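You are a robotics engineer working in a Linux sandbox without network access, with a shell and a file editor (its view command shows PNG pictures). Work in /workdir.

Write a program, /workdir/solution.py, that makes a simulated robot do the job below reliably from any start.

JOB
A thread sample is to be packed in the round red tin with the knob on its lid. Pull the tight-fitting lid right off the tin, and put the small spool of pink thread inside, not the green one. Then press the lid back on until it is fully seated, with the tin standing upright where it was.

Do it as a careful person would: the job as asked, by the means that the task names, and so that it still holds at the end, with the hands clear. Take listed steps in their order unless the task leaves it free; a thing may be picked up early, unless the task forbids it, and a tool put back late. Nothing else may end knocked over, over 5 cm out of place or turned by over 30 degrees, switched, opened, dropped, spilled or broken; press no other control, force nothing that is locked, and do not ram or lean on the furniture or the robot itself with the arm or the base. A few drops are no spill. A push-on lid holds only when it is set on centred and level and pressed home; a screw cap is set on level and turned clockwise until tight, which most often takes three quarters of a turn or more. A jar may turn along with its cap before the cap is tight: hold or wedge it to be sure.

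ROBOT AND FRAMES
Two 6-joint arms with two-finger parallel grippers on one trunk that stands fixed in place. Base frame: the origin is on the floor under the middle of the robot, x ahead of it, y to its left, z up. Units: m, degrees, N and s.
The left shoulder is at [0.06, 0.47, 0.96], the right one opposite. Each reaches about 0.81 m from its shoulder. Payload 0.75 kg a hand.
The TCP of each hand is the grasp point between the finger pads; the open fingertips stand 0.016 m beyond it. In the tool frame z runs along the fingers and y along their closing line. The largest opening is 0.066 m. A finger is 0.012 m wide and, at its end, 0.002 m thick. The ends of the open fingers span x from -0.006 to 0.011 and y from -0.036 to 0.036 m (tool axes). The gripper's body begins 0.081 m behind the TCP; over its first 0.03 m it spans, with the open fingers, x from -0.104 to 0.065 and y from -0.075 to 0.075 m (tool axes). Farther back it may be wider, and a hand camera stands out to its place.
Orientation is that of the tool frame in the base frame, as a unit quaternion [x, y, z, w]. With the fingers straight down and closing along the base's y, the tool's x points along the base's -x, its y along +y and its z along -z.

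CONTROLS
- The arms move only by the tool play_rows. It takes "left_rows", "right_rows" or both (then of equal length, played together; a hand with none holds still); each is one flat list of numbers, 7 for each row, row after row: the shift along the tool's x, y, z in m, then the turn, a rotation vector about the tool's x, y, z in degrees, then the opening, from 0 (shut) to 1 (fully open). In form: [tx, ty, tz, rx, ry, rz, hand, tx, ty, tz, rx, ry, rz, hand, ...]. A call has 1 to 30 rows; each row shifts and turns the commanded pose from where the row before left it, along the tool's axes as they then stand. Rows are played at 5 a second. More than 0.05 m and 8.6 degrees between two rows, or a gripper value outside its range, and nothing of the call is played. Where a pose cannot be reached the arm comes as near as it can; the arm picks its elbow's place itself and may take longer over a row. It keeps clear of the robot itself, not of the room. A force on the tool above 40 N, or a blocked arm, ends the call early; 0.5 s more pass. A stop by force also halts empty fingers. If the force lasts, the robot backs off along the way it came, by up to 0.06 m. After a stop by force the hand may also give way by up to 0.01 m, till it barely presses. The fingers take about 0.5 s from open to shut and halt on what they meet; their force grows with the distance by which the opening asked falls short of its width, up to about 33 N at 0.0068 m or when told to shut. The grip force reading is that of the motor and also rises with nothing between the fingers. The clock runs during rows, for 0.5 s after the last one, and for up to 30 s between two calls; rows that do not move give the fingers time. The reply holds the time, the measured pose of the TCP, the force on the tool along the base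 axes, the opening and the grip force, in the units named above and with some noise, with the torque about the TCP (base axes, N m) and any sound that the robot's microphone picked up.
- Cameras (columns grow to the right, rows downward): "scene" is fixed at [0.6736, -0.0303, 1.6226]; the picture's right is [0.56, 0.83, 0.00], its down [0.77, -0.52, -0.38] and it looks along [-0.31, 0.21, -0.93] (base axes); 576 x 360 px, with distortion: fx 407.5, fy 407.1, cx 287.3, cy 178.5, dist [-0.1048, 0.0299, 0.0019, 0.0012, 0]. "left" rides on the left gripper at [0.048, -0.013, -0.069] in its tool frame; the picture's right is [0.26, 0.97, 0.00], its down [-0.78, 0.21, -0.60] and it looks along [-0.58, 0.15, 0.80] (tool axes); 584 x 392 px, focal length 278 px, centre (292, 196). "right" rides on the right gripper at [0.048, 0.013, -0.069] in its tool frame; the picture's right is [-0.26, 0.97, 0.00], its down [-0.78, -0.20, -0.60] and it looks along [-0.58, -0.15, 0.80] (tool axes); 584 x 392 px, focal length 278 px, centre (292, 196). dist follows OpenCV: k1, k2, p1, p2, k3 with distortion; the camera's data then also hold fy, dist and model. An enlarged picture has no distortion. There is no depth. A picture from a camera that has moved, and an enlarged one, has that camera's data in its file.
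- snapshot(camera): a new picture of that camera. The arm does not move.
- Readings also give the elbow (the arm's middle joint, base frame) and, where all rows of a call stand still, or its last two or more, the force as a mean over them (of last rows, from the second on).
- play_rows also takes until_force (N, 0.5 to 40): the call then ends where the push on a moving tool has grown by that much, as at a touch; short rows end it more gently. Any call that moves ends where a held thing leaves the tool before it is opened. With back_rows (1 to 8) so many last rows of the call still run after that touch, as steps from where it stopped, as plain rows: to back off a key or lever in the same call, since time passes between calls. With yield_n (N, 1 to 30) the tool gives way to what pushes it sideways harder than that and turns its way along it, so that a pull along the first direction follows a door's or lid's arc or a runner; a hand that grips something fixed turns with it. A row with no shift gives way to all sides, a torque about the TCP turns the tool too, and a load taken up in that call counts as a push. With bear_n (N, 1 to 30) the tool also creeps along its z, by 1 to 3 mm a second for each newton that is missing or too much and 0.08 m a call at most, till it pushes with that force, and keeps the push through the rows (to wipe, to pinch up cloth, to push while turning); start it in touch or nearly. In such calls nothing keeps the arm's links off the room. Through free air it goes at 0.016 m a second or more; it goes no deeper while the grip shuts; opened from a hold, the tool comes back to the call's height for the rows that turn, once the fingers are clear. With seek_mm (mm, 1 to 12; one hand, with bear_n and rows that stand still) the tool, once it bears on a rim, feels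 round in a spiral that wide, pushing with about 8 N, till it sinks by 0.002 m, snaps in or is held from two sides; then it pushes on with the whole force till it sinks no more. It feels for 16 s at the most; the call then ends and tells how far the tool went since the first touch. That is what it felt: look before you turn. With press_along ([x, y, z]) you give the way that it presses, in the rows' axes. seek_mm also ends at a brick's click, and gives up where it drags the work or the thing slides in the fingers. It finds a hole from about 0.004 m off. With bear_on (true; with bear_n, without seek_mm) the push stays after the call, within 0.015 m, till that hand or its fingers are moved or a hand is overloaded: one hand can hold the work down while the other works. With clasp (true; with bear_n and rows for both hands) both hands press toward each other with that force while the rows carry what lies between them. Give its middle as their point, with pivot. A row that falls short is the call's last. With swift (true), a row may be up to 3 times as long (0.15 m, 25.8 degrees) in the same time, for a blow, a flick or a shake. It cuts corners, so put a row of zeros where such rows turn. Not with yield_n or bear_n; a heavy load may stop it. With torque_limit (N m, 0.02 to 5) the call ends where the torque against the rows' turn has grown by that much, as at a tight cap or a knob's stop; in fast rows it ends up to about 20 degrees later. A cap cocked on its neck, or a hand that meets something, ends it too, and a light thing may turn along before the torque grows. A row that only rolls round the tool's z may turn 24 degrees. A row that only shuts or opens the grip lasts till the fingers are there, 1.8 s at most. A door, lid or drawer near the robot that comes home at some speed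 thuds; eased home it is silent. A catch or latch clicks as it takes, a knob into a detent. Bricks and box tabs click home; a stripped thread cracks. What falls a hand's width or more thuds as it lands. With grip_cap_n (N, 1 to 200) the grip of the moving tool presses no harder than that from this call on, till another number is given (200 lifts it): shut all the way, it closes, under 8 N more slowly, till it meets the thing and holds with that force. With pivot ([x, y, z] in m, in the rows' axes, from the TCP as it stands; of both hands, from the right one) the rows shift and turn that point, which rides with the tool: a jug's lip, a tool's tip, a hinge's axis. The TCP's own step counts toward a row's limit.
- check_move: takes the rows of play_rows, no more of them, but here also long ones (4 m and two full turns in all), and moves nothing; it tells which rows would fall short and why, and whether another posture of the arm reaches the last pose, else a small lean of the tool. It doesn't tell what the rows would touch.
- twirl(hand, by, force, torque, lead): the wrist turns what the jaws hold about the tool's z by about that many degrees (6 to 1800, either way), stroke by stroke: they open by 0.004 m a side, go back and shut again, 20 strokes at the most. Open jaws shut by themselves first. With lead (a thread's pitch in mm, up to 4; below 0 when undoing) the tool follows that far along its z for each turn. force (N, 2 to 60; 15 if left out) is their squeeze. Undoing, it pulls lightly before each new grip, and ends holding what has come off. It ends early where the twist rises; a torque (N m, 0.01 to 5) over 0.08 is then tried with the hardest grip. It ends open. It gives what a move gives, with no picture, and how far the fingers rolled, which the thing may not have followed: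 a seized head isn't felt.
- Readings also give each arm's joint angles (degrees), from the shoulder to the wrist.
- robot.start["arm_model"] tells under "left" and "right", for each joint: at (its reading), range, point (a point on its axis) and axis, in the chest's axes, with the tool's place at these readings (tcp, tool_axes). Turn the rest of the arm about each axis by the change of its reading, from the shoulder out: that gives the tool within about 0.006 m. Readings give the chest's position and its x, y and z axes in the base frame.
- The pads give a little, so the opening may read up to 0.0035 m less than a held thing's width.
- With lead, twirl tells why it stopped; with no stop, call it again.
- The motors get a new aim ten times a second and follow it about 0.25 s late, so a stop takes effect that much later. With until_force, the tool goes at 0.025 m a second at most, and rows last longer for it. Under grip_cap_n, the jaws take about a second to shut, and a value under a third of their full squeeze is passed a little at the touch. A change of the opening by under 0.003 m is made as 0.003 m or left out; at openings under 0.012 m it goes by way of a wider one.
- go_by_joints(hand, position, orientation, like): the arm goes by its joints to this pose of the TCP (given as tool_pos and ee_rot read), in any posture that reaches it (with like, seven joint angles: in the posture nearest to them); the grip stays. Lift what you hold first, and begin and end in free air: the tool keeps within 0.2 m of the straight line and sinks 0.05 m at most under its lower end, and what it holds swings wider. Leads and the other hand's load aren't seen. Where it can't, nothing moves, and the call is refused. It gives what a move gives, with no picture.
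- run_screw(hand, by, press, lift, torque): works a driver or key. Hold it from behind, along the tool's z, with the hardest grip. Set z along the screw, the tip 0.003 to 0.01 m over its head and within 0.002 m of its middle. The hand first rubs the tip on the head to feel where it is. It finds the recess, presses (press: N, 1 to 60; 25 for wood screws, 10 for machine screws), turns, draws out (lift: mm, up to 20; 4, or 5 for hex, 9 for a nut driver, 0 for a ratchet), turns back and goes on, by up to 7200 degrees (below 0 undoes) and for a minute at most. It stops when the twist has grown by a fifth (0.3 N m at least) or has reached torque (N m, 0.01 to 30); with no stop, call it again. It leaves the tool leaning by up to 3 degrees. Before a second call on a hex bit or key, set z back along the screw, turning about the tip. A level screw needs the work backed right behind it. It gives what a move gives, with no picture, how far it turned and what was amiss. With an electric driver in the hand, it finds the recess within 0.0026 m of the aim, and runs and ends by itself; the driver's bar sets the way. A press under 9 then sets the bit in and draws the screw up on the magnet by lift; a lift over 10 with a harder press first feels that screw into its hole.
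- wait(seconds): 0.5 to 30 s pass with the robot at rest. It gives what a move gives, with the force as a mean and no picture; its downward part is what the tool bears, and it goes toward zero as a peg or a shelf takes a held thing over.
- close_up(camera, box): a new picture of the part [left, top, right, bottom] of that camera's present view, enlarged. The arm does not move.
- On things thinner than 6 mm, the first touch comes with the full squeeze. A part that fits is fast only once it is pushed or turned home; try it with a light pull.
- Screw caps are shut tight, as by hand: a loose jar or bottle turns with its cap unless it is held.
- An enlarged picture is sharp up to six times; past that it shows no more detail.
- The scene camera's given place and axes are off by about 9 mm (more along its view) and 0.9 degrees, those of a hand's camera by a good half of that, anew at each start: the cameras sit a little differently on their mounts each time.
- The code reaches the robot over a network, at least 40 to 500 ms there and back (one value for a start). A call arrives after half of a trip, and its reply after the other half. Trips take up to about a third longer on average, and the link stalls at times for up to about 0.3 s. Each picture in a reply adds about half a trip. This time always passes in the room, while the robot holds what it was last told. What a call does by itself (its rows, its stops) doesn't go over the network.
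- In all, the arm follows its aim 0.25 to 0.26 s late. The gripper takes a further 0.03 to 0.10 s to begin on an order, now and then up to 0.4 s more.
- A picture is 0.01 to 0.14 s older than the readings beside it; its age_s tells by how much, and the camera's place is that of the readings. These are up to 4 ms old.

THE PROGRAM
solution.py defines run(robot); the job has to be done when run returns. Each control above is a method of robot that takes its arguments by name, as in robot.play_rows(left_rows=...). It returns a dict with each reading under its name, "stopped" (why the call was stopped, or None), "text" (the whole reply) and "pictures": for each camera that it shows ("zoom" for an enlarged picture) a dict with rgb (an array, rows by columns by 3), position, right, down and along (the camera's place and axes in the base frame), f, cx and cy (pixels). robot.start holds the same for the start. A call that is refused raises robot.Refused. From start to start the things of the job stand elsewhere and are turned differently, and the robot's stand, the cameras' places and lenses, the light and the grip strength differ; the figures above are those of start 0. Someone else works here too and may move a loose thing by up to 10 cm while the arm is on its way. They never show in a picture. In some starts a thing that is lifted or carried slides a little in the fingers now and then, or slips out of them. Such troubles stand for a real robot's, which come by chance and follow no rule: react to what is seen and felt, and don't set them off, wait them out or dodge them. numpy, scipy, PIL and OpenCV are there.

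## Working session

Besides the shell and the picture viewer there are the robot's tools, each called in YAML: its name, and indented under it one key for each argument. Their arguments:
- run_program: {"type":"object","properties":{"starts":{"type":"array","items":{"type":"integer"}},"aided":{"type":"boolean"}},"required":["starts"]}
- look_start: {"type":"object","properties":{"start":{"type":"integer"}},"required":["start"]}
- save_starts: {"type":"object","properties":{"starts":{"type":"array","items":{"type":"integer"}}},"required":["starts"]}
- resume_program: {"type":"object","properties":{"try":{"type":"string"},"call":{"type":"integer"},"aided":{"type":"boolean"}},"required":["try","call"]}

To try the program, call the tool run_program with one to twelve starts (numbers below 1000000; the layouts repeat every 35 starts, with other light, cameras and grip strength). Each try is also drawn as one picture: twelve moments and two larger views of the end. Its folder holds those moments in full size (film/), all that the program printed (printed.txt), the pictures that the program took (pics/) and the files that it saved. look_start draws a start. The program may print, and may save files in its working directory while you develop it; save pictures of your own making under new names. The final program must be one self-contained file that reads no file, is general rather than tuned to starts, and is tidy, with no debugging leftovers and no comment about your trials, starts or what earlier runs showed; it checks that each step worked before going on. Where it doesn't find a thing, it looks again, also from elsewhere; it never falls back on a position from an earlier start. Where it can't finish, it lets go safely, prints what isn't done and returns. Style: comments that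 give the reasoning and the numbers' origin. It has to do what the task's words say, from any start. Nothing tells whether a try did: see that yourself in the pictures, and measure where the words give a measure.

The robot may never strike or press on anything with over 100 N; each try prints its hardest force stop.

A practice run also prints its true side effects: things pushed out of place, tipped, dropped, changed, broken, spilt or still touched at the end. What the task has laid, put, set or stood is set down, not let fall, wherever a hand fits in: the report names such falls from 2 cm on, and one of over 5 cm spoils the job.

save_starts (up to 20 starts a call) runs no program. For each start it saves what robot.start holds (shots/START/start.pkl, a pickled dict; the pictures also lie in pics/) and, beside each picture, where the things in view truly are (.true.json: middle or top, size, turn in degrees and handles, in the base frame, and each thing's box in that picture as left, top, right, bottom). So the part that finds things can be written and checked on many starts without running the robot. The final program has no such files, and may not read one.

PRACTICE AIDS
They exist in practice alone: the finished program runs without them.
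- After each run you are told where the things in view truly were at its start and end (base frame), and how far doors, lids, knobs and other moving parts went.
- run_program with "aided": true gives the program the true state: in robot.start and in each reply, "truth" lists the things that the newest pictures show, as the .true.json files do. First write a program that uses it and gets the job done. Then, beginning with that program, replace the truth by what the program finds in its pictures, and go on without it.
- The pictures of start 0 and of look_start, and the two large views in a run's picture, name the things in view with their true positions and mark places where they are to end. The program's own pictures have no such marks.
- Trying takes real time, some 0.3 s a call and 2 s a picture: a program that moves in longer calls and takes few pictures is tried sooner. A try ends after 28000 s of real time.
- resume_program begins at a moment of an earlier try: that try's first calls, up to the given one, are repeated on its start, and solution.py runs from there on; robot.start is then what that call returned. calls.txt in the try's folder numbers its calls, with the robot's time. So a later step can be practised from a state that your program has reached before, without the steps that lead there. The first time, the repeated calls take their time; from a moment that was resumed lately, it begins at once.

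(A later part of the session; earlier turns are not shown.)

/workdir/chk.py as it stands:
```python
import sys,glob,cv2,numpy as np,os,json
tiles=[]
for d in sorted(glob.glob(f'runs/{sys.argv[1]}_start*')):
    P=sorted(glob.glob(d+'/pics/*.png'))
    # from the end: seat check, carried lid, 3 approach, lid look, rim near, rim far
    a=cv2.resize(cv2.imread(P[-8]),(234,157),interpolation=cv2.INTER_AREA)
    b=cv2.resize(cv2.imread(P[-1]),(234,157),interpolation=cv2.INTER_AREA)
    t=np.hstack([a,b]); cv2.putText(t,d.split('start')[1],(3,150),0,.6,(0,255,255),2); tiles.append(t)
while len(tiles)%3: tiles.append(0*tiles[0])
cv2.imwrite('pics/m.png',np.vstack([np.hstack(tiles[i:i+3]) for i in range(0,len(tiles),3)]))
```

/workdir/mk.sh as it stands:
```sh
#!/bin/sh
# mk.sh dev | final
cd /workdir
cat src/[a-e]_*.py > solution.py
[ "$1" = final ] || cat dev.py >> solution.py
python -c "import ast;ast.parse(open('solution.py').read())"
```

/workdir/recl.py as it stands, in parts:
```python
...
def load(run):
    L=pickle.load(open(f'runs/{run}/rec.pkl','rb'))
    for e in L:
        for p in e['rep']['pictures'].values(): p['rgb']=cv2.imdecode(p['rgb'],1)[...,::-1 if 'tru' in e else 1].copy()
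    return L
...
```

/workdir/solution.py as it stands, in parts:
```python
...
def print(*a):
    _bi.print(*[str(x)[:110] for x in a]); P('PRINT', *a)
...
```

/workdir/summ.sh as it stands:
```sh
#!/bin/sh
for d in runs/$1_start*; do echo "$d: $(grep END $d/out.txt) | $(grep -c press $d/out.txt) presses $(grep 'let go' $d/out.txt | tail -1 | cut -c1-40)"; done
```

run_program:
  starts: [45,47,51,61,78,68,58,50,37,40]

```text
start 45: the program ran to its end; ended at 282 s after 141 calls; force stops 0; side effects: none; picture: runs/025_start45/film.png
truly, at the start (base frame, m): trimmings tin middle [0.455, 0.041, 0.78], turned -90.0 degrees; thread spool middle [0.559, -0.168, 0.771], turned 148.0 degrees; lid middle [0.455, 0.041, 0.813], turned -90.0 degrees; thread spool middle [0.455, -0.309, 0.771], turned -90.0 degrees
truly, at the end (base frame, m): mug middle [0.415, -0.65, 0.797], turned -110.0 degrees; thread spool middle [0.455, -0.309, 0.771], turned -90.0 degrees; teaspoon middle [0.5, -0.715, 0.757], turned -2.0 degrees
truly, parts that move: planner back cover turns from 0 (shut) to 190 (open) degrees: 184.8 at the start, 184.8 to 184.8 on the way, 184.8 at the end; planner front cover turns from -2 (shut) to 190 (open) degrees: 184.8 at the start, 184.8 to 184.8 on the way, 184.8 at the end; top right pedestal drawer slides from 0 (shut) to 393 (open) mm: 0 at the start, 0 to 0 on the way, 0 at the end
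Setback: the spool is no longer where it was seen
Done: the pink spool is in the closed tin.

start 47: the program ran to its end; ended at 253 s after 124 calls; force stops 0; side effects: none; picture: runs/025_start47/film.png
truly, at the start (base frame, m): trimmings tin middle [0.455, 0.037, 0.78], turned -90.0 degrees; thread spool middle [0.374, -0.087, 0.771], turned -161.0 degrees; lid middle [0.455, 0.037, 0.813], turned -90.0 degrees; birch stick middle [0.676, 0.332, 0.757], turned -152.0 degrees; frosted cone pick middle [0.695, 0.362, 0.773], turned -90.0 degrees; frosted pine cone middle [0.723, 0.316, 0.77], turned -90.0 degrees; frosted pine cone middle [0.687, 0.407, 0.765], turned -90.0 degrees; birch stick middle [0.713, 0.352, 0.756], turned -152.0 degrees; card list page middle [0.748, 0.136, 0.758], its own corners [[0.626, 0.226, 0.754], [0.634, 0.046, 0.762], [0.869, 0.057, 0.763], [0.861, 0.236, 0.754]], 100% lying open; cards divider middle [0.749, 0.137, 0.757], its own corners [[0.627, 0.224, 0.753], [0.637, 0.044, 0.762], [0.871, 0.057, 0.762], [0.861, 0.237, 0.753]], 100% lying open; card list page middle [0.75, 0.135, 0.758], its own corners [[0.627, 0.223, 0.753], [0.638, 0.044, 0.762], [0.873, 0.059, 0.762], [0.861, 0.238, 0.753]], 100% lying open; wool pompom middle [0.762, 0.298, 0.764], turned -89.0 degrees; pine sprig middle [0.762, 0.334, 0.768], turned -89.0 degrees; pine sprig middle [0.787, 0.279, 0.768], turned -90.0 degrees; frosted pine cone middle [0.747, 0.403, 0.774], turned -90.0 degrees; wool pompom middle [0.764, 0.363, 0.763], turned -90.0 degrees
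truly, at the end (base frame, m): trimmings tin middle [0.461, 0.033, 0.78], turned -88.0 degrees; mug middle [0.415, -0.7, 0.797], turned -110.0 degrees; thread spool middle [0.455, -0.313, 0.771], turned -90.0 degrees; teaspoon middle [0.5, -0.765, 0.757], turned -2.0 degrees
truly, parts that move: planner front cover turns from -2 (shut) to 190 (open) degrees: 184.8 at the start, 184.8 to 184.8 on the way, 184.8 at the end; planner back cover turns from 0 (shut) to 190 (open) degrees: 184.8 at the start, 184.8 to 184.8 on the way, 184.8 at the end
Done: the pink spool is in the closed tin.

start 51: the program ran to its end; ended at 416 s after 195 calls; force stops 0; side effects: none; picture: runs/025_start51/film.png
truly, at the start (base frame, m): trimmings tin middle [0.505, 0.088, 0.78], turned -90.0 degrees; thread spool middle [0.477, -0.138, 0.771], turned -117.0 degrees; lid middle [0.505, 0.088, 0.813], turned -90.0 degrees; thread spool middle [0.505, -0.262, 0.771], turned -90.0 degrees
truly, at the end (base frame, m): trimmings tin middle [0.511, 0.086, 0.78], turned -90.0 degrees; mug middle [0.465, -0.75, 0.797], turned -110.0 degrees; thread spool middle [0.505, -0.262, 0.771], turned -90.0 degrees
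truly, parts that move: planner front cover turns from -2 (shut) to 190 (open) degrees: 184.8 at the start, 184.8 to 184.8 on the way, 184.8 at the end; planner back cover turns from 0 (shut) to 190 (open) degrees: 184.8 at the start, 184.8 to 184.8 on the way, 184.8 at the end
Setback: the spool is no longer where it was seen
Done: the pink spool is in the closed tin.

start 61: the program ran to its end; ended at 302 s after 123 calls; force stops 0; side effects: none; picture: runs/025_start61/film.png
truly, at the start (base frame, m): trimmings tin middle [0.405, 0.007, 0.78], turned -90.0 degrees; thread spool middle [0.365, -0.284, 0.771], turned -15.0 degrees; thread spool middle [0.405, -0.343, 0.771], turned -90.0 degrees; lid middle [0.405, 0.007, 0.813], turned -90.0 degrees; floral sheet middle [0.698, -0.266, 0.751], its own corners [[0.554, -0.258, 0.75], [0.651, -0.41, 0.75], [0.849, -0.283, 0.75], [0.752, -0.131, 0.755]], 100% lying open; striped divider middle [0.729, -0.292, 0.752], its own corners [[0.618, -0.199, 0.754], [0.605, -0.379, 0.751], [0.84, -0.395, 0.751], [0.852, -0.216, 0.752]], 100% lying open; tree page middle [0.731, -0.291, 0.751], its own corners [[0.619, -0.199, 0.753], [0.607, -0.379, 0.751], [0.841, -0.395, 0.751], [0.854, -0.215, 0.752]], 100% lying open; budget divider middle [0.736, -0.295, 0.751], its own corners [[0.624, -0.203, 0.753], [0.612, -0.382, 0.751], [0.847, -0.398, 0.75], [0.858, -0.218, 0.751]], 100% lying open
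truly, at the end (base frame, m): trimmings tin middle [0.408, 0.003, 0.78], turned -90.0 degrees; thread spool middle [0.405, -0.343, 0.771], turned -90.0 degrees; mug middle [0.365, -0.75, 0.797], turned -110.0 degrees; plywood plaque middle [0.53, 0.66, 0.752], turned -87.0 degrees
truly, parts that move: planner front cover turns from -2 (shut) to 190 (open) degrees: 184.8 at the start, 184.8 to 184.8 on the way, 184.8 at the end; planner back cover turns from 0 (shut) to 190 (open) degrees: 184.8 at the start, 184.8 to 184.8 on the way, 184.8 at the end; top right pedestal drawer slides from 0 (shut) to 393 (open) mm: 0 at the start, 0 to 0 on the way, 0 at the end
Done: the pink spool is in the closed tin.

start 78: the program ran to its end; ended at 263 s after 139 calls; force stops 0; side effects: none; picture: runs/025_start78/film.png
truly, at the start (base frame, m): trimmings tin middle [0.455, -0.056, 0.78], turned -90.0 degrees; thread spool middle [0.524, -0.208, 0.771], turned 156.0 degrees; lid middle [0.455, -0.056, 0.813], turned -90.0 degrees; thread spool middle [0.455, -0.406, 0.771], turned -90.0 degrees
truly, at the end (base frame, m): thread spool middle [0.472, -0.04, 0.775], turned 122.0 degrees; mug middle [0.415, -0.7, 0.797], turned -110.0 degrees; thread spool middle [0.455, -0.406, 0.771], turned -90.0 degrees; teaspoon middle [0.5, -0.765, 0.757], turned -2.0 degrees
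truly, parts that move: planner back cover turns from 0 (shut) to 190 (open) degrees: 184.8 at the start, 184.8 to 184.8 on the way, 184.8 at the end; planner front cover turns from -2 (shut) to 190 (open) degrees: 184.8 at the start, 184.8 to 184.8 on the way, 184.8 at the end; punch lever turns from 0 (shut) to 24 (open) degrees: -0 at the start, -0 to -0 on the way, -0 at the end; punch dies slides from 0 (shut) to 7 (open) mm: -0 at the start, -0 to -0 on the way, -0 at the end
Setback: the spool is no longer where it was seen
Done: the pink spool is in the closed tin.

start 68: the program ran to its end; ended at 326 s after 170 calls; force stops 0; side effects: none; picture: runs/025_start68/film.png
truly, at the start (base frame, m): trimmings tin middle [0.505, 0.188, 0.78], turned -90.0 degrees; thread spool middle [0.608, -0.066, 0.771], turned -76.0 degrees; lid middle [0.505, 0.188, 0.813], turned -90.0 degrees; thread spool middle [0.505, -0.162, 0.771], turned -90.0 degrees; birch stick middle [0.726, 0.382, 0.757], turned -152.0 degrees
truly, at the end (base frame, m): mug middle [0.465, -0.65, 0.797], turned -110.0 degrees
truly, parts that move: planner front cover turns from -2 (shut) to 190 (open) degrees: 184.8 at the start, 184.8 to 184.8 on the way, 184.8 at the end; planner back cover turns from 0 (shut) to 190 (open) degrees: 184.8 at the start, 184.8 to 184.8 on the way, 184.8 at the end
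Setback: the spool is no longer where it was seen
Done: the pink spool is in the closed tin.

start 58: the program ran to its end; ended at 280 s after 123 calls; force stops 0; side effects: none; picture: runs/025_start58/film.png
truly, at the start (base frame, m): trimmings tin middle [0.455, 0.046, 0.78], turned -90.0 degrees; thread spool middle [0.371, -0.187, 0.771], turned -97.0 degrees; lid middle [0.455, 0.046, 0.813], turned -90.0 degrees; thread spool middle [0.455, -0.304, 0.771], turned -90.0 degrees
truly, at the end (base frame, m): trimmings tin middle [0.458, 0.042, 0.78], turned -91.0 degrees; mug middle [0.415, -0.65, 0.797], turned -110.0 degrees; thread spool middle [0.455, -0.304, 0.771], turned -90.0 degrees; teaspoon middle [0.5, -0.715, 0.757], turned -2.0 degrees
truly, parts that move: planner front cover turns from -2 (shut) to 190 (open) degrees: 184.8 at the start, 184.8 to 184.8 on the way, 184.8 at the end; planner back cover turns from 0 (shut) to 190 (open) degrees: 184.8 at the start, 184.8 to 184.8 on the way, 184.8 at the end; top right pedestal drawer slides from 0 (shut) to 393 (open) mm: 0 at the start, 0 to 0 on the way, 0 at the end
Done: the pink spool is in the closed tin.

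start 50: the program ran to its end; ended at 295 s after 151 calls; force stops 0; side effects: none; picture: runs/025_start50/film.png
truly, at the start (base frame, m): trimmings tin middle [0.405, 0.069, 0.78], turned -90.0 degrees; thread spool middle [0.341, -0.163, 0.771], turned 107.0 degrees; lid middle [0.405, 0.069, 0.813], turned -90.0 degrees; thread spool middle [0.405, -0.281, 0.771], turned -90.0 degrees; birch stick middle [0.626, 0.332, 0.757], turned -152.0 degrees; frosted cone pick middle [0.645, 0.362, 0.773], turned -90.0 degrees; frosted pine cone middle [0.672, 0.316, 0.77], turned -90.0 degrees; card list page middle [0.698, 0.136, 0.758], its own corners [[0.576, 0.226, 0.754], [0.584, 0.046, 0.762], [0.819, 0.057, 0.763], [0.811, 0.237, 0.754]], 100% lying open; cards divider middle [0.699, 0.137, 0.757], its own corners [[0.577, 0.224, 0.753], [0.587, 0.044, 0.762], [0.821, 0.057, 0.762], [0.811, 0.237, 0.753]], 100% lying open; card list page middle [0.7, 0.135, 0.758], its own corners [[0.577, 0.223, 0.753], [0.588, 0.044, 0.762], [0.823, 0.059, 0.762], [0.811, 0.238, 0.753]], 100% lying open; birch stick middle [0.663, 0.352, 0.756], turned -152.0 degrees; frosted pine cone middle [0.637, 0.407, 0.765], turned -90.0 degrees
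truly, at the end (base frame, m): trimmings tin middle [0.408, 0.068, 0.78], turned -89.0 degrees; mug middle [0.365, -0.7, 0.797], turned -110.0 degrees; thread spool middle [0.405, -0.281, 0.771], turned -90.0 degrees; plywood plaque middle [0.53, 0.71, 0.752], turned -87.0 degrees; teaspoon middle [0.45, -0.765, 0.757], turned -2.0 degrees
truly, parts that move: planner front cover turns from -2 (shut) to 190 (open) degrees: 184.8 at the start, 184.8 to 184.8 on the way, 184.8 at the end; planner back cover turns from 0 (shut) to 190 (open) degrees: 184.8 at the start, 184.8 to 184.8 on the way, 184.8 at the end
Done: the pink spool is in the closed tin.

start 37: the program ran to its end; ended at 248 s after 121 calls; force stops 0; side effects: none; picture: runs/025_start37/film.png
truly, at the start (base frame, m): trimmings tin middle [0.405, 0.012, 0.78], turned -90.0 degrees; thread spool middle [0.318, -0.141, 0.771], turned -72.0 degrees; lid middle [0.405, 0.012, 0.813], turned -90.0 degrees; thread spool middle [0.405, -0.338, 0.771], turned -90.0 degrees; birch stick middle [0.626, 0.282, 0.757], turned -152.0 degrees; card list page middle [0.698, 0.086, 0.758], its own corners [[0.576, 0.176, 0.754], [0.584, -0.004, 0.762], [0.819, 0.007, 0.763], [0.811, 0.186, 0.754]], 100% lying open; cards divider middle [0.699, 0.087, 0.757], its own corners [[0.577, 0.174, 0.753], [0.587, -0.006, 0.762], [0.821, 0.007, 0.762], [0.811, 0.187, 0.753]], 100% lying open; card list page middle [0.7, 0.085, 0.758], its own corners [[0.577, 0.173, 0.753], [0.588, -0.006, 0.762], [0.823, 0.009, 0.762], [0.811, 0.188, 0.753]], 100% lying open
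truly, at the end (base frame, m): trimmings tin middle [0.408, 0.007, 0.78], turned -90.0 degrees; mug middle [0.365, -0.75, 0.797], turned -110.0 degrees; thread spool middle [0.405, -0.338, 0.771], turned -90.0 degrees; plywood plaque middle [0.53, 0.66, 0.752], turned -87.0 degrees
truly, parts that move: planner front cover turns from -2 (shut) to 190 (open) degrees: 184.8 at the start, 184.8 to 184.8 on the way, 184.8 at the end; planner back cover turns from 0 (shut) to 190 (open) degrees: 184.8 at the start, 184.8 to 184.8 on the way, 184.8 at the end
Done: the pink spool is in the closed tin.

start 40: the program ran to its end; ended at 296 s after 151 calls; force stops 0; side effects: none; picture: runs/025_start40/film.png
truly, at the start (base frame, m): trimmings tin middle [0.455, 0.045, 0.78], turned -90.0 degrees; thread spool middle [0.439, -0.182, 0.771], turned -145.0 degrees; lid middle [0.455, 0.045, 0.813], turned -90.0 degrees; thread spool middle [0.455, -0.305, 0.771], turned -90.0 degrees
truly, at the end (base frame, m): trimmings tin middle [0.46, 0.04, 0.78], turned -90.0 degrees; mug middle [0.415, -0.7, 0.797], turned -110.0 degrees; thread spool middle [0.455, -0.305, 0.771], turned -90.0 degrees; teaspoon middle [0.5, -0.765, 0.757], turned -2.0 degrees
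truly, parts that move: planner front cover turns from -2 (shut) to 190 (open) degrees: 184.8 at the start, 184.8 to 184.8 on the way, 184.8 at the end; planner back cover turns from 0 (shut) to 190 (open) degrees: 184.8 at the start, 184.8 to 184.8 on the way, 184.8 at the end; top right pedestal drawer slides from 0 (shut) to 393 (open) mm: 0 at the start, 0 to 0 on the way, 0 at the end
Done: the pink spool is in the closed tin.
```

```bash
cd /workdir; ./summ.sh 025; python chk.py 025; grep -h -i "snap\|let go" runs/025_start*/out.txt | cut -c1-140 | head -60
```

```text
runs/025_start37: END t 248.3  | 3 presses   let go True  None
runs/025_start40: END t 296.2  | 3 presses   let go True  None
runs/025_start45: END t 281.6  | 3 presses   let go True  None
runs/025_start47: END t 253.3  | 3 presses   let go True  None
runs/025_start50: END t 295.2  | 3 presses   let go True  None
runs/025_start51: END t 416.0  | 3 presses   let go True  None
runs/025_start58: END t 279.5  | 3 presses   let go True  None
runs/025_start61: END t 301.5  | 3 presses   let go True  None
runs/025_start68: END t 325.7  | 3 presses   let go True  None
runs/025_start78: END t 262.6  | 3 presses   let go True  None
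  let go False  None
  let go False  None
  let go True  None
  let go False  None
  let go False  None
  let go False  None
  let go True  None
  let go False  None
  let go False  None
  let go False  None
  let go True  None
  let go False  None
  let go False  None
  let go True  None
  let go False  None
  let go False  None
  let go False  None
  let go True  None
  let go False  None
  let go False  None
  let go False  None
  let go False  None
  let go False  None
  let go True  None
  let go False  None
  let go False  None
  let go True  None
  let go False  None
  let go False  None
  let go True  None
  let go False  None
  let go False  None
  let go False  None
  let go False  None
  let go True  None
  let go False  None
  let go False  None
  let go False  None
  let go True  None
```

View /workdir/pics/m.png

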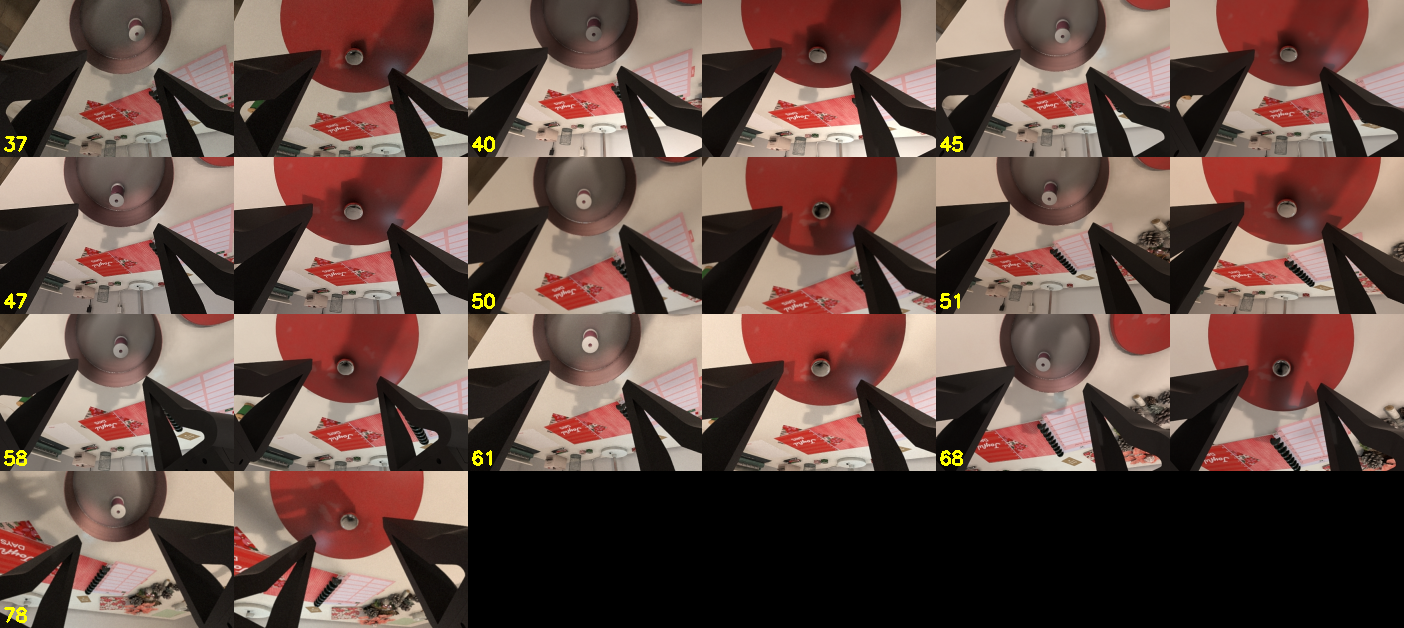

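View /workdir/runs/025_start78/film.png

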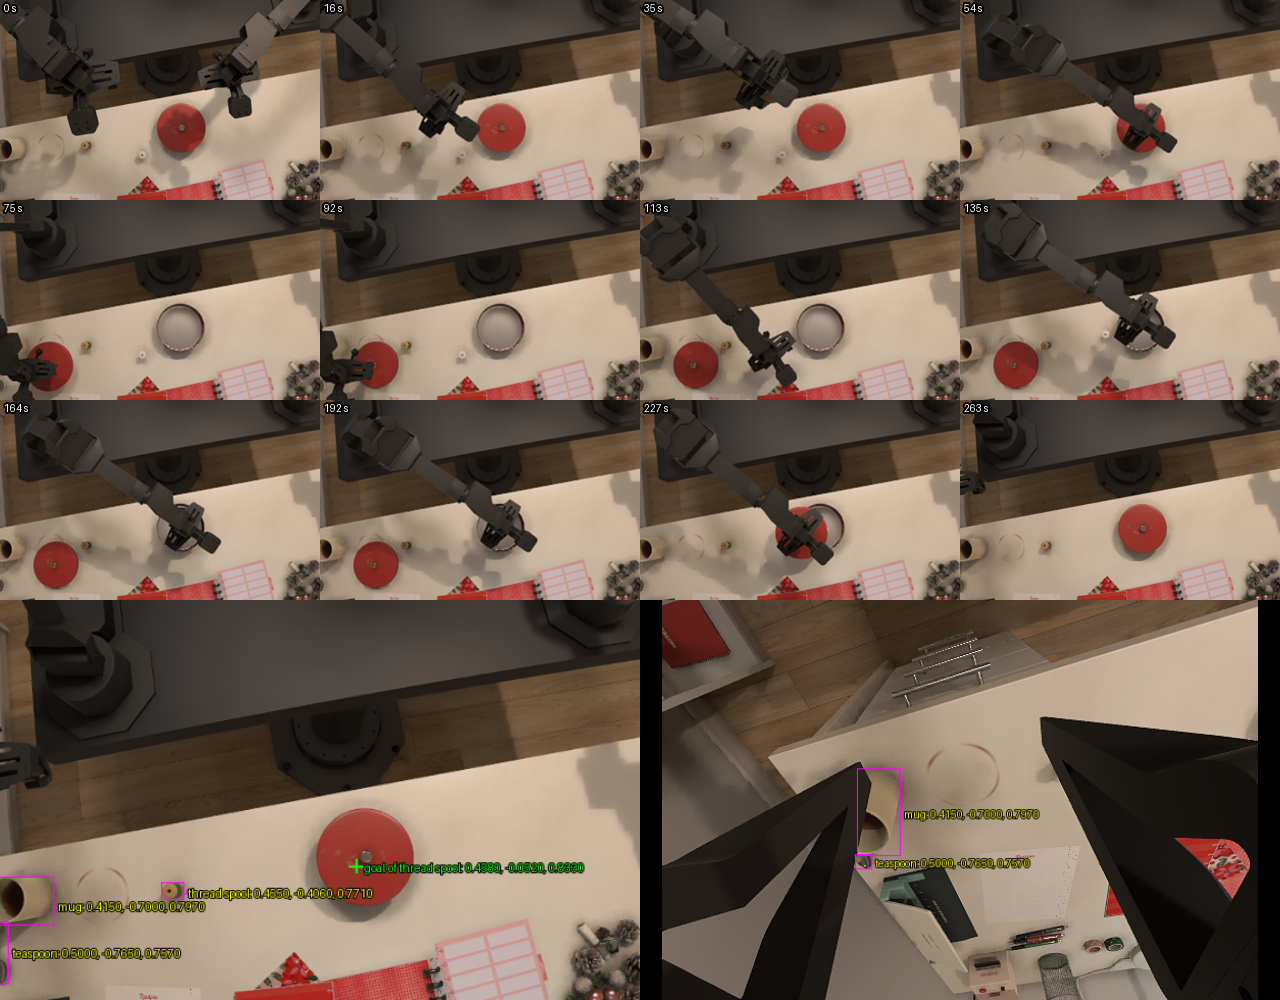

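```bash
cd /workdir; cat dev.py; cat recl.py; tail -25 runs/025_start78/out.txt | cut -c1-200; cat moved.py | head -30
```

```text
# ---------------- development only ----------------
import pickle as _pk, traceback as _tb, functools as _ft, builtins as _bi
np.set_printoptions(precision=1, suppress=True, linewidth=200)
_OUT = open('out.txt', 'w')
def P(*a):
    _bi.print(*a, file=_OUT); _OUT.flush()
def print(*a):
    _bi.print(*[str(x)[:110] for x in a]); P('PRINT', *a)
class Rec:
    def __init__(s, robot):
        s._r = robot; s.Refused = robot.Refused; s.start = robot.start; s.log = []; s.tag = ''; s.state = None; s.tru = {}; s.green = None; s.t = 0
        s._keep('start', {}, robot.start)
    def _keep(s, name, kw, rep):
        d = {k: v for k, v in rep.items() if k not in ('pictures',)}
        if 'truth' in d:
            d['truth'] = [t for t in d['truth'] if t['name'] in ('trimmings tin', 'lid', 'thread spool')]
            for t in d['truth']:
                if t['name'] != 'thread spool': s.tru[t['name'][:3]] = t
            if s.green is None and s.tru: s.green = np.array(list(s.tru.values())[0]['centre']) + [0, -.35, 0]
            for t in d['truth']:
                if t['name'] == 'thread spool' and s.green is not None and apart(t['centre'], s.green) > .012: s.tru['sp'] = t
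        d['pictures'] = {c: {**p, 'rgb': cv2.imencode('.jpg', p['rgb'][..., ::-1], [1, 97])[1]} for c, p in rep.get('pictures', {}).items()}
        if 't' in rep: s.t = rep['t']; s.state = {k: v for k, v in rep.items() if k not in ('pictures', 'text', 'truth', 'arm_model')}
        s.log.append(dict(call=name, kw=kw, rep=d, tag=s.tag, state=s.state, tru=dict(s.tru)))
    def __getattr__(s, name):
        f = getattr(s._r, name)
        def g(**kw):
            rep = f(**kw); s._keep(name, kw, rep); return rep
        return g
    def c(s, k): return np.array(s.tru[k]['centre']) if k in s.tru else np.full(3, np.nan)
    def rel(s):
        if 'lid' not in s.tru or 'tri' not in s.tru: return ''
        return f"tin {s.c('tri')*1000} lid-tin {(s.c('lid')-s.c('tri'))*1000-[0,0,33]} tilt {s.tru['lid']['tilt']}"
_R = None; _STACK = []
def _wrap(owner, name, after):
    f = owner[name] if isinstance(owner, dict) else getattr(owner, name)
    def g(*a, **k):
        out = f(*a, **k); after(out, *a, **k); return out
    if isinstance(owner, dict): owner[name] = g
    else: setattr(owner, name, g)
def _step(name):
    f = getattr(Job, name)
    def g(*a, **k):
        P(f'== {name} t={_R.t} call={len(_R.log)}'); _STACK.append(name); _R.tag = name
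        try: return f(*a, **k)
        finally: _STACK.pop(); _R.tag = _STACK[-1] if _STACK else ''
    setattr(Job, name, g)
for _n in ('find_lid', 'align', 'see_rim', 'find_spool', 'take_lid', 'carry_lid', 'lay_lid_aside', 'close_tin', 'pack_spool', 'empty_hands', 'take_spool', 'press_home'): _step(_n)
def _mv(out, a, tcp, axes, step=0, free=True):
    P(f"  mv {a.name[0]} {a.tcp*1000} e {(a.tcp-tcp)*1000} r {np.degrees(Rotation.from_matrix(a.axes@axes.T).magnitude()):.1f} F {a.reply[a.name+'_wrist_force']} w {a.width}", _R.rel() if a.opening == 0 and a.width < .022 else '')
_wrap(Arm, 'move', _mv)
_wrap(Arm, 'press', lambda o, a, f: P(f"  press {f} {a.latched} {a.tcp*1000} F {a.reply[a.name+'_wrist_force']} d {np.degrees(a.command-a.joints)}", _R.rel()))
_wrap(Arm, 'anchor', lambda o, a, *x: P(f"  anchor {a.name[0]} {a.tcp*1000}"))
_wrap(Arm, 'let_go', lambda o, a, *x: P(f"  let go {a.latched}", _R.rel(), _R.tru.get('sp',{}).get('tilt')))
_wrap(Arm, 'lower', lambda o, a, *x: P(f"  lowered {o*1000:.1f}"))
_wrap(Arm, 'take', lambda o, a, *x: P(f"  took w {a.width} {a.tcp*1000}"))
_wrap(globals(), 'fit_disc', lambda o, v, g, is_lid, *a, **k: P(f"  [{len(_R.log)-1}] fit {'lid' if is_lid else 'rim'} {o[0].centre*1000} n {np.degrees(o[0].normal[:2])} sup {o[1]:.2f} vs true {(o[0].centre-_R.c('lid' if is_lid else 'tri'))*1000+[0,0,2 if is_lid else -30]}"))
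_wrap(globals(), 'find_spools', lambda o, v, c, *a: P(f"  [{len(_R.log)-1}] {c}", *[f"{s.centre*1000} {'UL'[int(s.axis[2]<.5)]} {s.match:.2f} vs {(s.centre-_R.c('sp'))*1000 if c=='pink' else ''};" for s in o if s.match > .55]) if o or c == 'pink' else 0)
_wrap(globals(), 'search_disc', lambda o, v, n, sp, is_lid, r: P(f"  [{len(_R.log)-1}] search {o[0].centre*1000} t {slope(o[0].normal):.0f} score {o[1]:.2f}"))
_wrap(Job, 'plan_spool', lambda o, j: P(f"  plan {o.arm.name} tilt {slope(-o.pick_axes[:,2]):.0f} swing {np.degrees(np.arctan2(-o.pick_axes[0,1],o.pick_axes[1,1]))-o.arm.heading(j.spool.centre):.0f} place {o.place*1000} rel {(o.place-j.tin)*1000}"))
_wrap(Job, 'lid_spot', lambda o, j, t: P(f"  spot rel {(o-j.tin)*1000} tilt {t}"))
def _ft(o, j):
    cells, room = o; im = np.clip(room.reshape(-1, 320) / .12 * 255, 0, 255).astype(np.uint8)
    im = np.dstack([im, im, np.where(im == 0, 128, im)]).astype(np.uint8); cv2.imwrite(f'room{len(_R.log)}.png', im[::-1, ::-1])
_wrap(Job, 'free_table', _ft)
_run = run
def run(robot):
    global _R
    _R = Rec(robot)
    try: _run(_R)
    except Exception:
        P(_tb.format_exc()); _bi.print('CRASH', _tb.format_exc()[-300:])
    finally:
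        P('END t', _R.t, _R.rel()); _pk.dump(_R.log, open('rec.pkl', 'wb'))
import pickle,cv2,numpy as np,glob,sys
def load(run):
    L=pickle.load(open(f'runs/{run}/rec.pkl','rb'))
    for e in L:
        for p in e['rep']['pictures'].values(): p['rgb']=cv2.imdecode(p['rgb'],1)[...,::-1 if 'tru' in e else 1].copy()
    return L
def shots(run):
    return [(e['tag'],c,p,e) for e in load(run) for c,p in e['rep']['pictures'].items()]
def mont(ims,fn='pics/m.png',cols=4,scale=.75,labels=None):
    ims=[cv2.resize(i,None,fx=scale,fy=scale,interpolation=cv2.INTER_AREA if scale<1 else cv2.INTER_CUBIC) for i in ims]
    w=max(i.shape[1] for i in ims);h=max(i.shape[0] for i in ims)
    M=np.zeros((h*((len(ims)+cols-1)//cols),w*cols,3),np.uint8)
    for k,i in enumerate(ims):
        y,x=k//cols*h,k%cols*w; M[y:y+i.shape[0],x:x+i.shape[1]]=i
        if labels: cv2.putText(M,str(labels[k]),(x+3,y+14),0,.5,(0,255,255),1)
    cv2.imwrite(fn,M[...,::-1])
  took w 0.0186 [ 513.3 -537.4  788.2]
  mv r [ 512.8 -537.4  807.7] e [-0.5  0.2 -0.5] r 0.5 F [-4.3, 0.2, -11.1] w 0.0186 
  mv r [ 512.2 -537.4  889.7] e [-0.6  0.  -0.3] r 0.4 F [-2.9, 0.1, -10.2] w 0.0186 
== carry_lid t=220.1 call=119
  mv r [461.2 -53.7 887.7] e [-1.  -0.5 -2.3] r 0.4 F [-19.5, -21.2, -4.1] w 0.0186 
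  [121] fit lid [457.1 -59.8 865.6] n [ 0.1 -0.5] sup 0.92 vs true [nan nan nan]
  mv r [450.  -63.5 864.7] e [-1.  -0.8 -5.2] r 0.6 F [18.1, 16.9, -3.5] w 0.0186 
  mv r [450.1 -63.2 845.8] e [-0.9 -0.5 -0.1] r 0.4 F [4.2, 4.0, 5.1] w 0.0186 
  mv r [458.5 -54.2 841.5] e [-2.2 -1.5 -2.4] r 0.6 F [-16.3, -17.8, 1.6] w 0.0186 
  mv r [464.9 -48.7 834.5] e [-1.  -1.5 -0.8] r 0.2 F [-21.4, -22.8, -0.3] w 0.0186 
  mv r [466.9 -46.8 833.9] e [1.  0.4 3.6] r 0.5 F [-6.1, -7.2, 6.1] w 0.0186 
  mv r [463.8 -49.5 833.9] e [0.6 1.3 2.9] r 0.8 F [20.7, 22.8, -2.0] w 0.0186 
== press_home t=241.0 call=128
  press 14 True [466.1 -47.5 833. ] F [2.0, 3.2, 17.3] d [-0.1 -1.3 -1.1  0.2  0.2 -0.2] 
  press 5 True [466.1 -47.4 833. ] F [-2.7, -1.4, 10.7] d [-0.  -1.3 -1.1  0.   0.2 -0.1] 
  mv r [462.5 -50.  842.8] e [ -1.3  -5.7 -22.2] r 2.2 F [-3.2, -3.7, -8.1] w 0.0326 
  mv r [459.9 -48.1 843.6] e [ -3.9  -3.8 -21.4] r 2.1 F [-0.3, -0.8, -7.7] w 0.0326 
  anchor r [463.  -43.7 863.1]
  let go True  None
  mv r [457.  -58.8 869.5] e [-0.1  0.4 -1.6] r 0.3 F [18.6, 19.7, -3.2] w 0.0656 
  [137] fit lid [462.5 -52.9 810.7] n [ 0.3 -0. ] sup 0.94 vs true [nan nan nan]
  mv r [ 401.4 -195.1  965.8] e [0.5 1.1 5.8] r 0.5 F [13.5, 12.1, 0.2] w 0.0656 
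  anchor r [ 273.1 -516.5 1028.8]
PRINT Done: the pink spool is in the closed tin.
END t 262.6 
import pickle,glob,numpy as np,sys
for d in sorted(sum([glob.glob(f'runs/{r}_start*') for r in sys.argv[1:]],[])):
    L=pickle.load(open(d+'/rec.pkl','rb')); last=None
    for i,e in enumerate(L):
        if e['tag']=='take_spool' and min(e['state'][h+'_gripper_width'] for h in('left','right'))<.04: break
        if 'sp' in e['tru']:
            c=np.array(e['tru']['sp']['centre'])
            if last is not None and np.linalg.norm(c-last)>.003: print(d,i,e['tag'],e['call'],(c-last).round(3))
            last=c
```

```bash
cd /workdir; mkdir -p src_v4; cp src/* src_v4/; ./mk.sh final; wc -l solution.py; awk 'length>105' solution.py | wc -l; grep -n -i "truth\|open(\|pickle\|debug\|trial\|earlier run" solution.py; python -m pyflakes solution.py 2>&1 | head; md5sum solution.py; python - <<'E'
import pickle,glob,numpy as np
for d in sorted(glob.glob('runs/025_start*')):
    L=pickle.load(open(d+'/rec.pkl','rb'))
    F=[(max(np.linalg.norm(e['state'][h+'_wrist_force']) for h in('left','right')),e['tag']) for e in L]
    print(d,'max force reading %.1f in %s'%max(F))
E
```

```text
1237 solution.py
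0
python3.13: No module named pyflakes
fc082190ee714711fcbebbbcb2344e6a  solution.py
runs/025_start37 max force reading 28.3 in close_tin
runs/025_start40 max force reading 29.1 in close_tin
runs/025_start45 max force reading 35.7 in close_tin
runs/025_start47 max force reading 26.8 in close_tin
runs/025_start50 max force reading 34.3 in pack_spool
runs/025_start51 max force reading 29.5 in close_tin
runs/025_start58 max force reading 30.6 in pack_spool
runs/025_start61 max force reading 31.9 in close_tin
runs/025_start68 max force reading 28.9 in pack_spool
runs/025_start78 max force reading 31.3 in close_tin
```

run_program:
  starts: [152,153,154,155,156,157,158,159,160,161,162,163]

```text
start 152: the program ran to its end; ended at 275 s after 121 calls; force stops 0; side effects: none; picture: runs/026_start152/film.png
truly, at the start (base frame, m): trimmings tin middle [0.455, 0.037, 0.78], turned -90.0 degrees; thread spool middle [0.374, -0.087, 0.771], turned -161.0 degrees; lid middle [0.455, 0.037, 0.813], turned -90.0 degrees; thread spool middle [0.455, -0.313, 0.771], turned -90.0 degrees
truly, at the end (base frame, m): mug middle [0.415, -0.7, 0.797], turned -110.0 degrees; thread spool middle [0.455, -0.313, 0.771], turned -90.0 degrees; teaspoon middle [0.5, -0.765, 0.757], turned -2.0 degrees
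truly, parts that move: planner front cover turns from -2 (shut) to 190 (open) degrees: 184.8 at the start, 184.8 to 184.8 on the way, 184.8 at the end; planner back cover turns from 0 (shut) to 190 (open) degrees: 184.8 at the start, 184.8 to 184.8 on the way, 184.8 at the end
Done: the pink spool is in the closed tin.

start 153: the program ran to its end; ended at 326 s after 150 calls; force stops 0; side effects: none; picture: runs/026_start153/film.png
truly, at the start (base frame, m): trimmings tin middle [0.455, 0.086, 0.78], turned -90.0 degrees; thread spool middle [0.51, -0.06, 0.771], turned -120.0 degrees; lid middle [0.455, 0.086, 0.813], turned -90.0 degrees; thread spool middle [0.455, -0.264, 0.771], turned -90.0 degrees; birch stick middle [0.676, 0.282, 0.757], turned -152.0 degrees; frosted cone pick middle [0.695, 0.312, 0.773], turned -90.0 degrees
truly, at the end (base frame, m): mug middle [0.415, -0.75, 0.797], turned -110.0 degrees; thread spool middle [0.455, -0.264, 0.771], turned -90.0 degrees; plywood plaque middle [0.58, 0.66, 0.752], turned -87.0 degrees
truly, parts that move: planner front cover turns from -2 (shut) to 190 (open) degrees: 184.8 at the start, 184.8 to 184.8 on the way, 184.8 at the end; planner back cover turns from 0 (shut) to 190 (open) degrees: 184.8 at the start, 184.8 to 184.8 on the way, 184.8 at the end
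Done: the pink spool is in the closed tin.

start 154: the program ran to its end; ended at 280 s after 150 calls; force stops 0; side effects: none; picture: runs/026_start154/film.png
truly, at the start (base frame, m): trimmings tin middle [0.455, 0.101, 0.78], turned -90.0 degrees; thread spool middle [0.538, -0.192, 0.771], turned -150.0 degrees; lid middle [0.455, 0.101, 0.813], turned -90.0 degrees; thread spool middle [0.455, -0.249, 0.771], turned -90.0 degrees
truly, at the end (base frame, m): trimmings tin middle [0.458, 0.097, 0.78], turned -89.0 degrees; mug middle [0.415, -0.75, 0.797], turned -110.0 degrees; thread spool middle [0.455, -0.249, 0.771], turned -90.0 degrees; plywood plaque middle [0.58, 0.66, 0.752], turned -87.0 degrees
truly, parts that move: planner front cover turns from -2 (shut) to 190 (open) degrees: 184.8 at the start, 184.8 to 184.8 on the way, 184.8 at the end; planner back cover turns from 0 (shut) to 190 (open) degrees: 184.8 at the start, 184.8 to 184.8 on the way, 184.8 at the end
Done: the pink spool is in the closed tin.

start 155: the program ran to its end; ended at 294 s after 152 calls; force stops 0; side effects: none; picture: runs/026_start155/film.png
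truly, at the start (base frame, m): trimmings tin middle [0.405, 0.069, 0.78], turned -90.0 degrees; thread spool middle [0.341, -0.163, 0.771], turned 107.0 degrees; lid middle [0.405, 0.069, 0.813], turned -90.0 degrees; thread spool middle [0.405, -0.281, 0.771], turned -90.0 degrees
truly, at the end (base frame, m): trimmings tin middle [0.408, 0.066, 0.78], turned -91.0 degrees; mug middle [0.365, -0.7, 0.797], turned -110.0 degrees; thread spool middle [0.405, -0.281, 0.771], turned -90.0 degrees
truly, parts that move: planner front cover turns from -2 (shut) to 190 (open) degrees: 184.8 at the start, 184.8 to 184.8 on the way, 184.8 at the end; planner back cover turns from 0 (shut) to 190 (open) degrees: 184.8 at the start, 184.8 to 184.8 on the way, 184.8 at the end
Done: the pink spool is in the closed tin.

start 156: the program ran to its end; ended at 302 s after 159 calls; force stops 0; side effects: none; picture: runs/026_start156/film.png
truly, at the start (base frame, m): trimmings tin middle [0.505, 0.088, 0.78], turned -90.0 degrees; thread spool middle [0.477, -0.138, 0.771], turned -117.0 degrees; thread spool middle [0.505, -0.262, 0.771], turned -90.0 degrees; lid middle [0.505, 0.088, 0.813], turned -90.0 degrees
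truly, at the end (base frame, m): mug middle [0.465, -0.75, 0.797], turned -110.0 degrees; thread spool middle [0.505, -0.262, 0.771], turned -90.0 degrees
truly, parts that move: planner front cover turns from -2 (shut) to 190 (open) degrees: 184.8 at the start, 184.8 to 184.8 on the way, 184.8 at the end; planner back cover turns from 0 (shut) to 190 (open) degrees: 184.8 at the start, 184.8 to 184.8 on the way, 184.8 at the end
Setback: the spool is no longer where it was seen
Done: the pink spool is in the closed tin.

start 157: the program ran to its end; ended at 271 s after 145 calls; force stops 0; side effects: none; picture: runs/026_start157/film.png
truly, at the start (base frame, m): trimmings tin middle [0.455, 0.159, 0.78], turned -90.0 degrees; thread spool middle [0.552, -0.145, 0.771], turned -136.0 degrees; lid middle [0.455, 0.159, 0.813], turned -90.0 degrees; birch stick middle [0.676, 0.282, 0.757], turned -152.0 degrees; thread spool middle [0.455, -0.191, 0.771], turned -90.0 degrees; frosted cone pick middle [0.695, 0.312, 0.773], turned -90.0 degrees; frosted pine cone middle [0.687, 0.357, 0.765], turned -90.0 degrees; frosted pine cone middle [0.723, 0.266, 0.77], turned -90.0 degrees; birch stick middle [0.713, 0.302, 0.756], turned -152.0 degrees; pine sprig middle [0.762, 0.284, 0.768], turned -89.0 degrees; wool pompom middle [0.762, 0.248, 0.764], turned -89.0 degrees; frosted pine cone middle [0.747, 0.353, 0.774], turned -90.0 degrees; wool pompom middle [0.764, 0.313, 0.763], turned -90.0 degrees; card list page middle [0.748, 0.086, 0.758], its own corners [[0.626, 0.176, 0.754], [0.634, -0.004, 0.762], [0.869, 0.007, 0.763], [0.861, 0.186, 0.754]], 100% lying open; cards divider middle [0.749, 0.087, 0.757], its own corners [[0.627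, 0.174, 0.753], [0.637, -0.006, 0.762], [0.871, 0.007, 0.762], [0.861, 0.187, 0.753]], 100% lying open; mini bauble middle [0.79, 0.262, 0.767], turned -102.0 degrees
truly, at the end (base frame, m): trimmings tin middle [0.457, 0.157, 0.78], turned -90.0 degrees; mug middle [0.415, -0.75, 0.797], turned -110.0 degrees; plywood plaque middle [0.58, 0.66, 0.752], turned -87.0 degrees; thread spool middle [0.455, -0.191, 0.771], turned -90.0 degrees
truly, parts that move: planner front cover turns from -2 (shut) to 190 (open) degrees: 184.8 at the start, 184.8 to 184.8 on the way, 184.8 at the end; planner back cover turns from 0 (shut) to 190 (open) degrees: 184.8 at the start, 184.8 to 184.8 on the way, 184.8 at the end
Done: the pink spool is in the closed tin.

start 158: the program ran to its end; ended at 214 s after 107 calls; force stops 0; side effects: none; picture: runs/026_start158/film.png
truly, at the start (base frame, m): trimmings tin middle [0.505, -0.112, 0.78], turned -90.0 degrees; thread spool middle [0.473, -0.237, 0.771], turned -157.0 degrees; lid middle [0.505, -0.112, 0.813], turned -90.0 degrees
truly, at the end (base frame, m): trimmings tin middle [0.507, -0.109, 0.78], turned -90.0 degrees; thread spool middle [0.522, -0.098, 0.775], turned -177.0 degrees; thread spool middle [0.505, -0.462, 0.771], turned -90.0 degrees; mug middle [0.465, -0.75, 0.797], turned -110.0 degrees
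truly, parts that move: planner back cover turns from 0 (shut) to 190 (open) degrees: 184.8 at the start, 184.8 to 184.8 on the way, 184.8 at the end; planner front cover turns from -2 (shut) to 190 (open) degrees: 184.8 at the start, 184.8 to 184.8 on the way, 184.8 at the end; top right pedestal drawer slides from 0 (shut) to 393 (open) mm: 0 at the start, 0 to 0 on the way, 0 at the end; second right pedestal drawer slides from 0 (shut) to 393 (open) mm: 0 at the start, 0 to 0 on the way, 0 at the end
Done: the pink spool is in the closed tin.

start 159: the program ran to its end; ended at 243 s after 115 calls; force stops 0; side effects: none; picture: runs/026_start159/film.png
truly, at the start (base frame, m): trimmings tin middle [0.455, 0.265, 0.78], turned -90.0 degrees; thread spool middle [0.39, -0.044, 0.771], turned -162.0 degrees; thread spool middle [0.455, -0.085, 0.771], turned -90.0 degrees; lid middle [0.455, 0.265, 0.813], turned -90.0 degrees
truly, at the end (base frame, m): trimmings tin middle [0.459, 0.266, 0.78], turned -91.0 degrees; mug middle [0.415, -0.65, 0.797], turned -110.0 degrees; lid middle [0.459, 0.266, 0.813], turned -89.0 degrees; teaspoon middle [0.5, -0.715, 0.757], turned -2.0 degrees
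truly, parts that move: planner front cover turns from -2 (shut) to 190 (open) degrees: 184.8 at the start, 184.8 to 184.8 on the way, 184.8 at the end; planner back cover turns from 0 (shut) to 190 (open) degrees: 184.8 at the start, 184.8 to 184.8 on the way, 184.8 at the end
Done: the pink spool is in the closed tin.

start 160: the program ran to its end; ended at 321 s after 151 calls; force stops 0; side effects: none; picture: runs/026_start160/film.png
truly, at the start (base frame, m): trimmings tin middle [0.455, 0.061, 0.78], turned -90.0 degrees; thread spool middle [0.428, -0.211, 0.771], turned 12.0 degrees; thread spool middle [0.455, -0.289, 0.771], turned -90.0 degrees; lid middle [0.455, 0.061, 0.813], turned -90.0 degrees
truly, at the end (base frame, m): trimmings tin middle [0.46, 0.058, 0.78], turned -89.0 degrees; mug middle [0.415, -0.65, 0.797], turned -110.0 degrees; thread spool middle [0.455, -0.289, 0.771], turned -90.0 degrees; teaspoon middle [0.5, -0.715, 0.757], turned -2.0 degrees
truly, parts that move: planner front cover turns from -2 (shut) to 190 (open) degrees: 184.8 at the start, 184.8 to 184.8 on the way, 184.8 at the end; planner back cover turns from 0 (shut) to 190 (open) degrees: 184.8 at the start, 184.8 to 184.8 on the way, 184.8 at the end; top right pedestal drawer slides from 0 (shut) to 393 (open) mm: 0 at the start, 0 to 0 on the way, 0 at the end
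Done: the pink spool is in the closed tin.

start 161: the program ran to its end; ended at 278 s after 119 calls; force stops 0; side effects: none; picture: runs/026_start161/film.png
truly, at the start (base frame, m): trimmings tin middle [0.455, -0.076, 0.78], turned -90.0 degrees; thread spool middle [0.439, -0.289, 0.771], turned 165.0 degrees; lid middle [0.455, -0.076, 0.813], turned -90.0 degrees; thread spool middle [0.455, -0.426, 0.771], turned -90.0 degrees
truly, at the end (base frame, m): thread spool middle [0.455, -0.426, 0.771], turned -90.0 degrees; mug middle [0.415, -0.75, 0.797], turned -110.0 degrees
truly, parts that move: planner back cover turns from 0 (shut) to 190 (open) degrees: 184.8 at the start, 184.8 to 184.8 on the way, 184.8 at the end; planner front cover turns from -2 (shut) to 190 (open) degrees: 184.8 at the start, 184.8 to 184.8 on the way, 184.8 at the end; top right pedestal drawer slides from 0 (shut) to 393 (open) mm: 0 at the start, 0 to 0 on the way, 0 at the end; punch lever turns from 0 (shut) to 24 (open) degrees: -0 at the start, -0 to -0 on the way, -0 at the end; punch dies slides from 0 (shut) to 7 (open) mm: -0 at the start, -0 to -0 on the way, -0 at the end; second right pedestal drawer slides from 0 (shut) to 393 (open) mm: 0 at the start, 0 to 0 on the way, 0 at the end
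Done: the pink spool is in the closed tin.

start 162: the program ran to its end; ended at 259 s after 124 calls; force stops 0; side effects: none; picture: runs/026_start162/film.png
truly, at the start (base frame, m): trimmings tin middle [0.505, 0.335, 0.78], turned -90.0 degrees; thread spool middle [0.433, 0.023, 0.771], turned -148.0 degrees; thread spool middle [0.505, -0.015, 0.771], turned -90.0 degrees; lid middle [0.505, 0.335, 0.813], turned -90.0 degrees
truly, at the end (base frame, m): trimmings tin middle [0.506, 0.335, 0.78], turned -90.0 degrees; mug middle [0.465, -0.65, 0.797], turned -110.0 degrees; lid middle [0.506, 0.335, 0.813], turned -91.0 degrees
truly, parts that move: planner back cover turns from 0 (shut) to 190 (open) degrees: 184.8 at the start, 184.8 to 184.8 on the way, 184.8 at the end; planner front cover turns from -2 (shut) to 190 (open) degrees: 184.8 at the start, 184.8 to 184.8 on the way, 184.8 at the end
Setback: the spool is no longer where it was seen
Done: the pink spool is in the closed tin.

start 163: the program ran to its end; ended at 269 s after 122 calls; force stops 0; side effects: none; picture: runs/026_start163/film.png
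truly, at the start (base frame, m): trimmings tin middle [0.455, 0.046, 0.78], turned -90.0 degrees; thread spool middle [0.371, -0.187, 0.771], turned -97.0 degrees; thread spool middle [0.455, -0.304, 0.771], turned -90.0 degrees; lid middle [0.455, 0.046, 0.813], turned -90.0 degrees
truly, at the end (base frame, m): mug middle [0.415, -0.65, 0.797], turned -110.0 degrees; thread spool middle [0.455, -0.304, 0.771], turned -90.0 degrees; teaspoon middle [0.5, -0.715, 0.757], turned -2.0 degrees
truly, parts that move: planner back cover turns from 0 (shut) to 190 (open) degrees: 184.8 at the start, 184.8 to 184.8 on the way, 184.8 at the end; planner front cover turns from -2 (shut) to 190 (open) degrees: 184.8 at the start, 184.8 to 184.8 on the way, 184.8 at the end; top right pedestal drawer slides from 0 (shut) to 393 (open) mm: 0 at the start, 0 to 0 on the way, 0 at the end
Done: the pink spool is in the closed tin.
```

```bash
cd /workdir; python chk.py 026; cp pics/m.png pics/m026.png; ls runs/026_start152; tail -12 runs/026_start152/calls.txt | cut -c1-220; grep -c -i snap runs/026_start*/calls.txt
```

```text
calls.txt
film
film.png
pics
printed.txt
solution.py
110 252.4 s play_rows
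111 255.2 s play_rows
112 256.2 s play_rows
113 257.9 s play_rows
114 260.5 s play_rows
115 262.6 s play_rows
116 263.6 s go_by_joints
117 266.0 s play_rows
118 268.3 s play_rows
119 268.6 s snapshot
120 272.6 s play_rows
121 274.7 s go_by_joints
runs/026_start152/calls.txt:26
runs/026_start153/calls.txt:32
runs/026_start154/calls.txt:33
runs/026_start155/calls.txt:33
runs/026_start156/calls.txt:36
runs/026_start157/calls.txt:32
runs/026_start158/calls.txt:25
runs/026_start159/calls.txt:25
runs/026_start160/calls.txt:33
runs/026_start161/calls.txt:27
runs/026_start162/calls.txt:30
runs/026_start163/calls.txt:26
```

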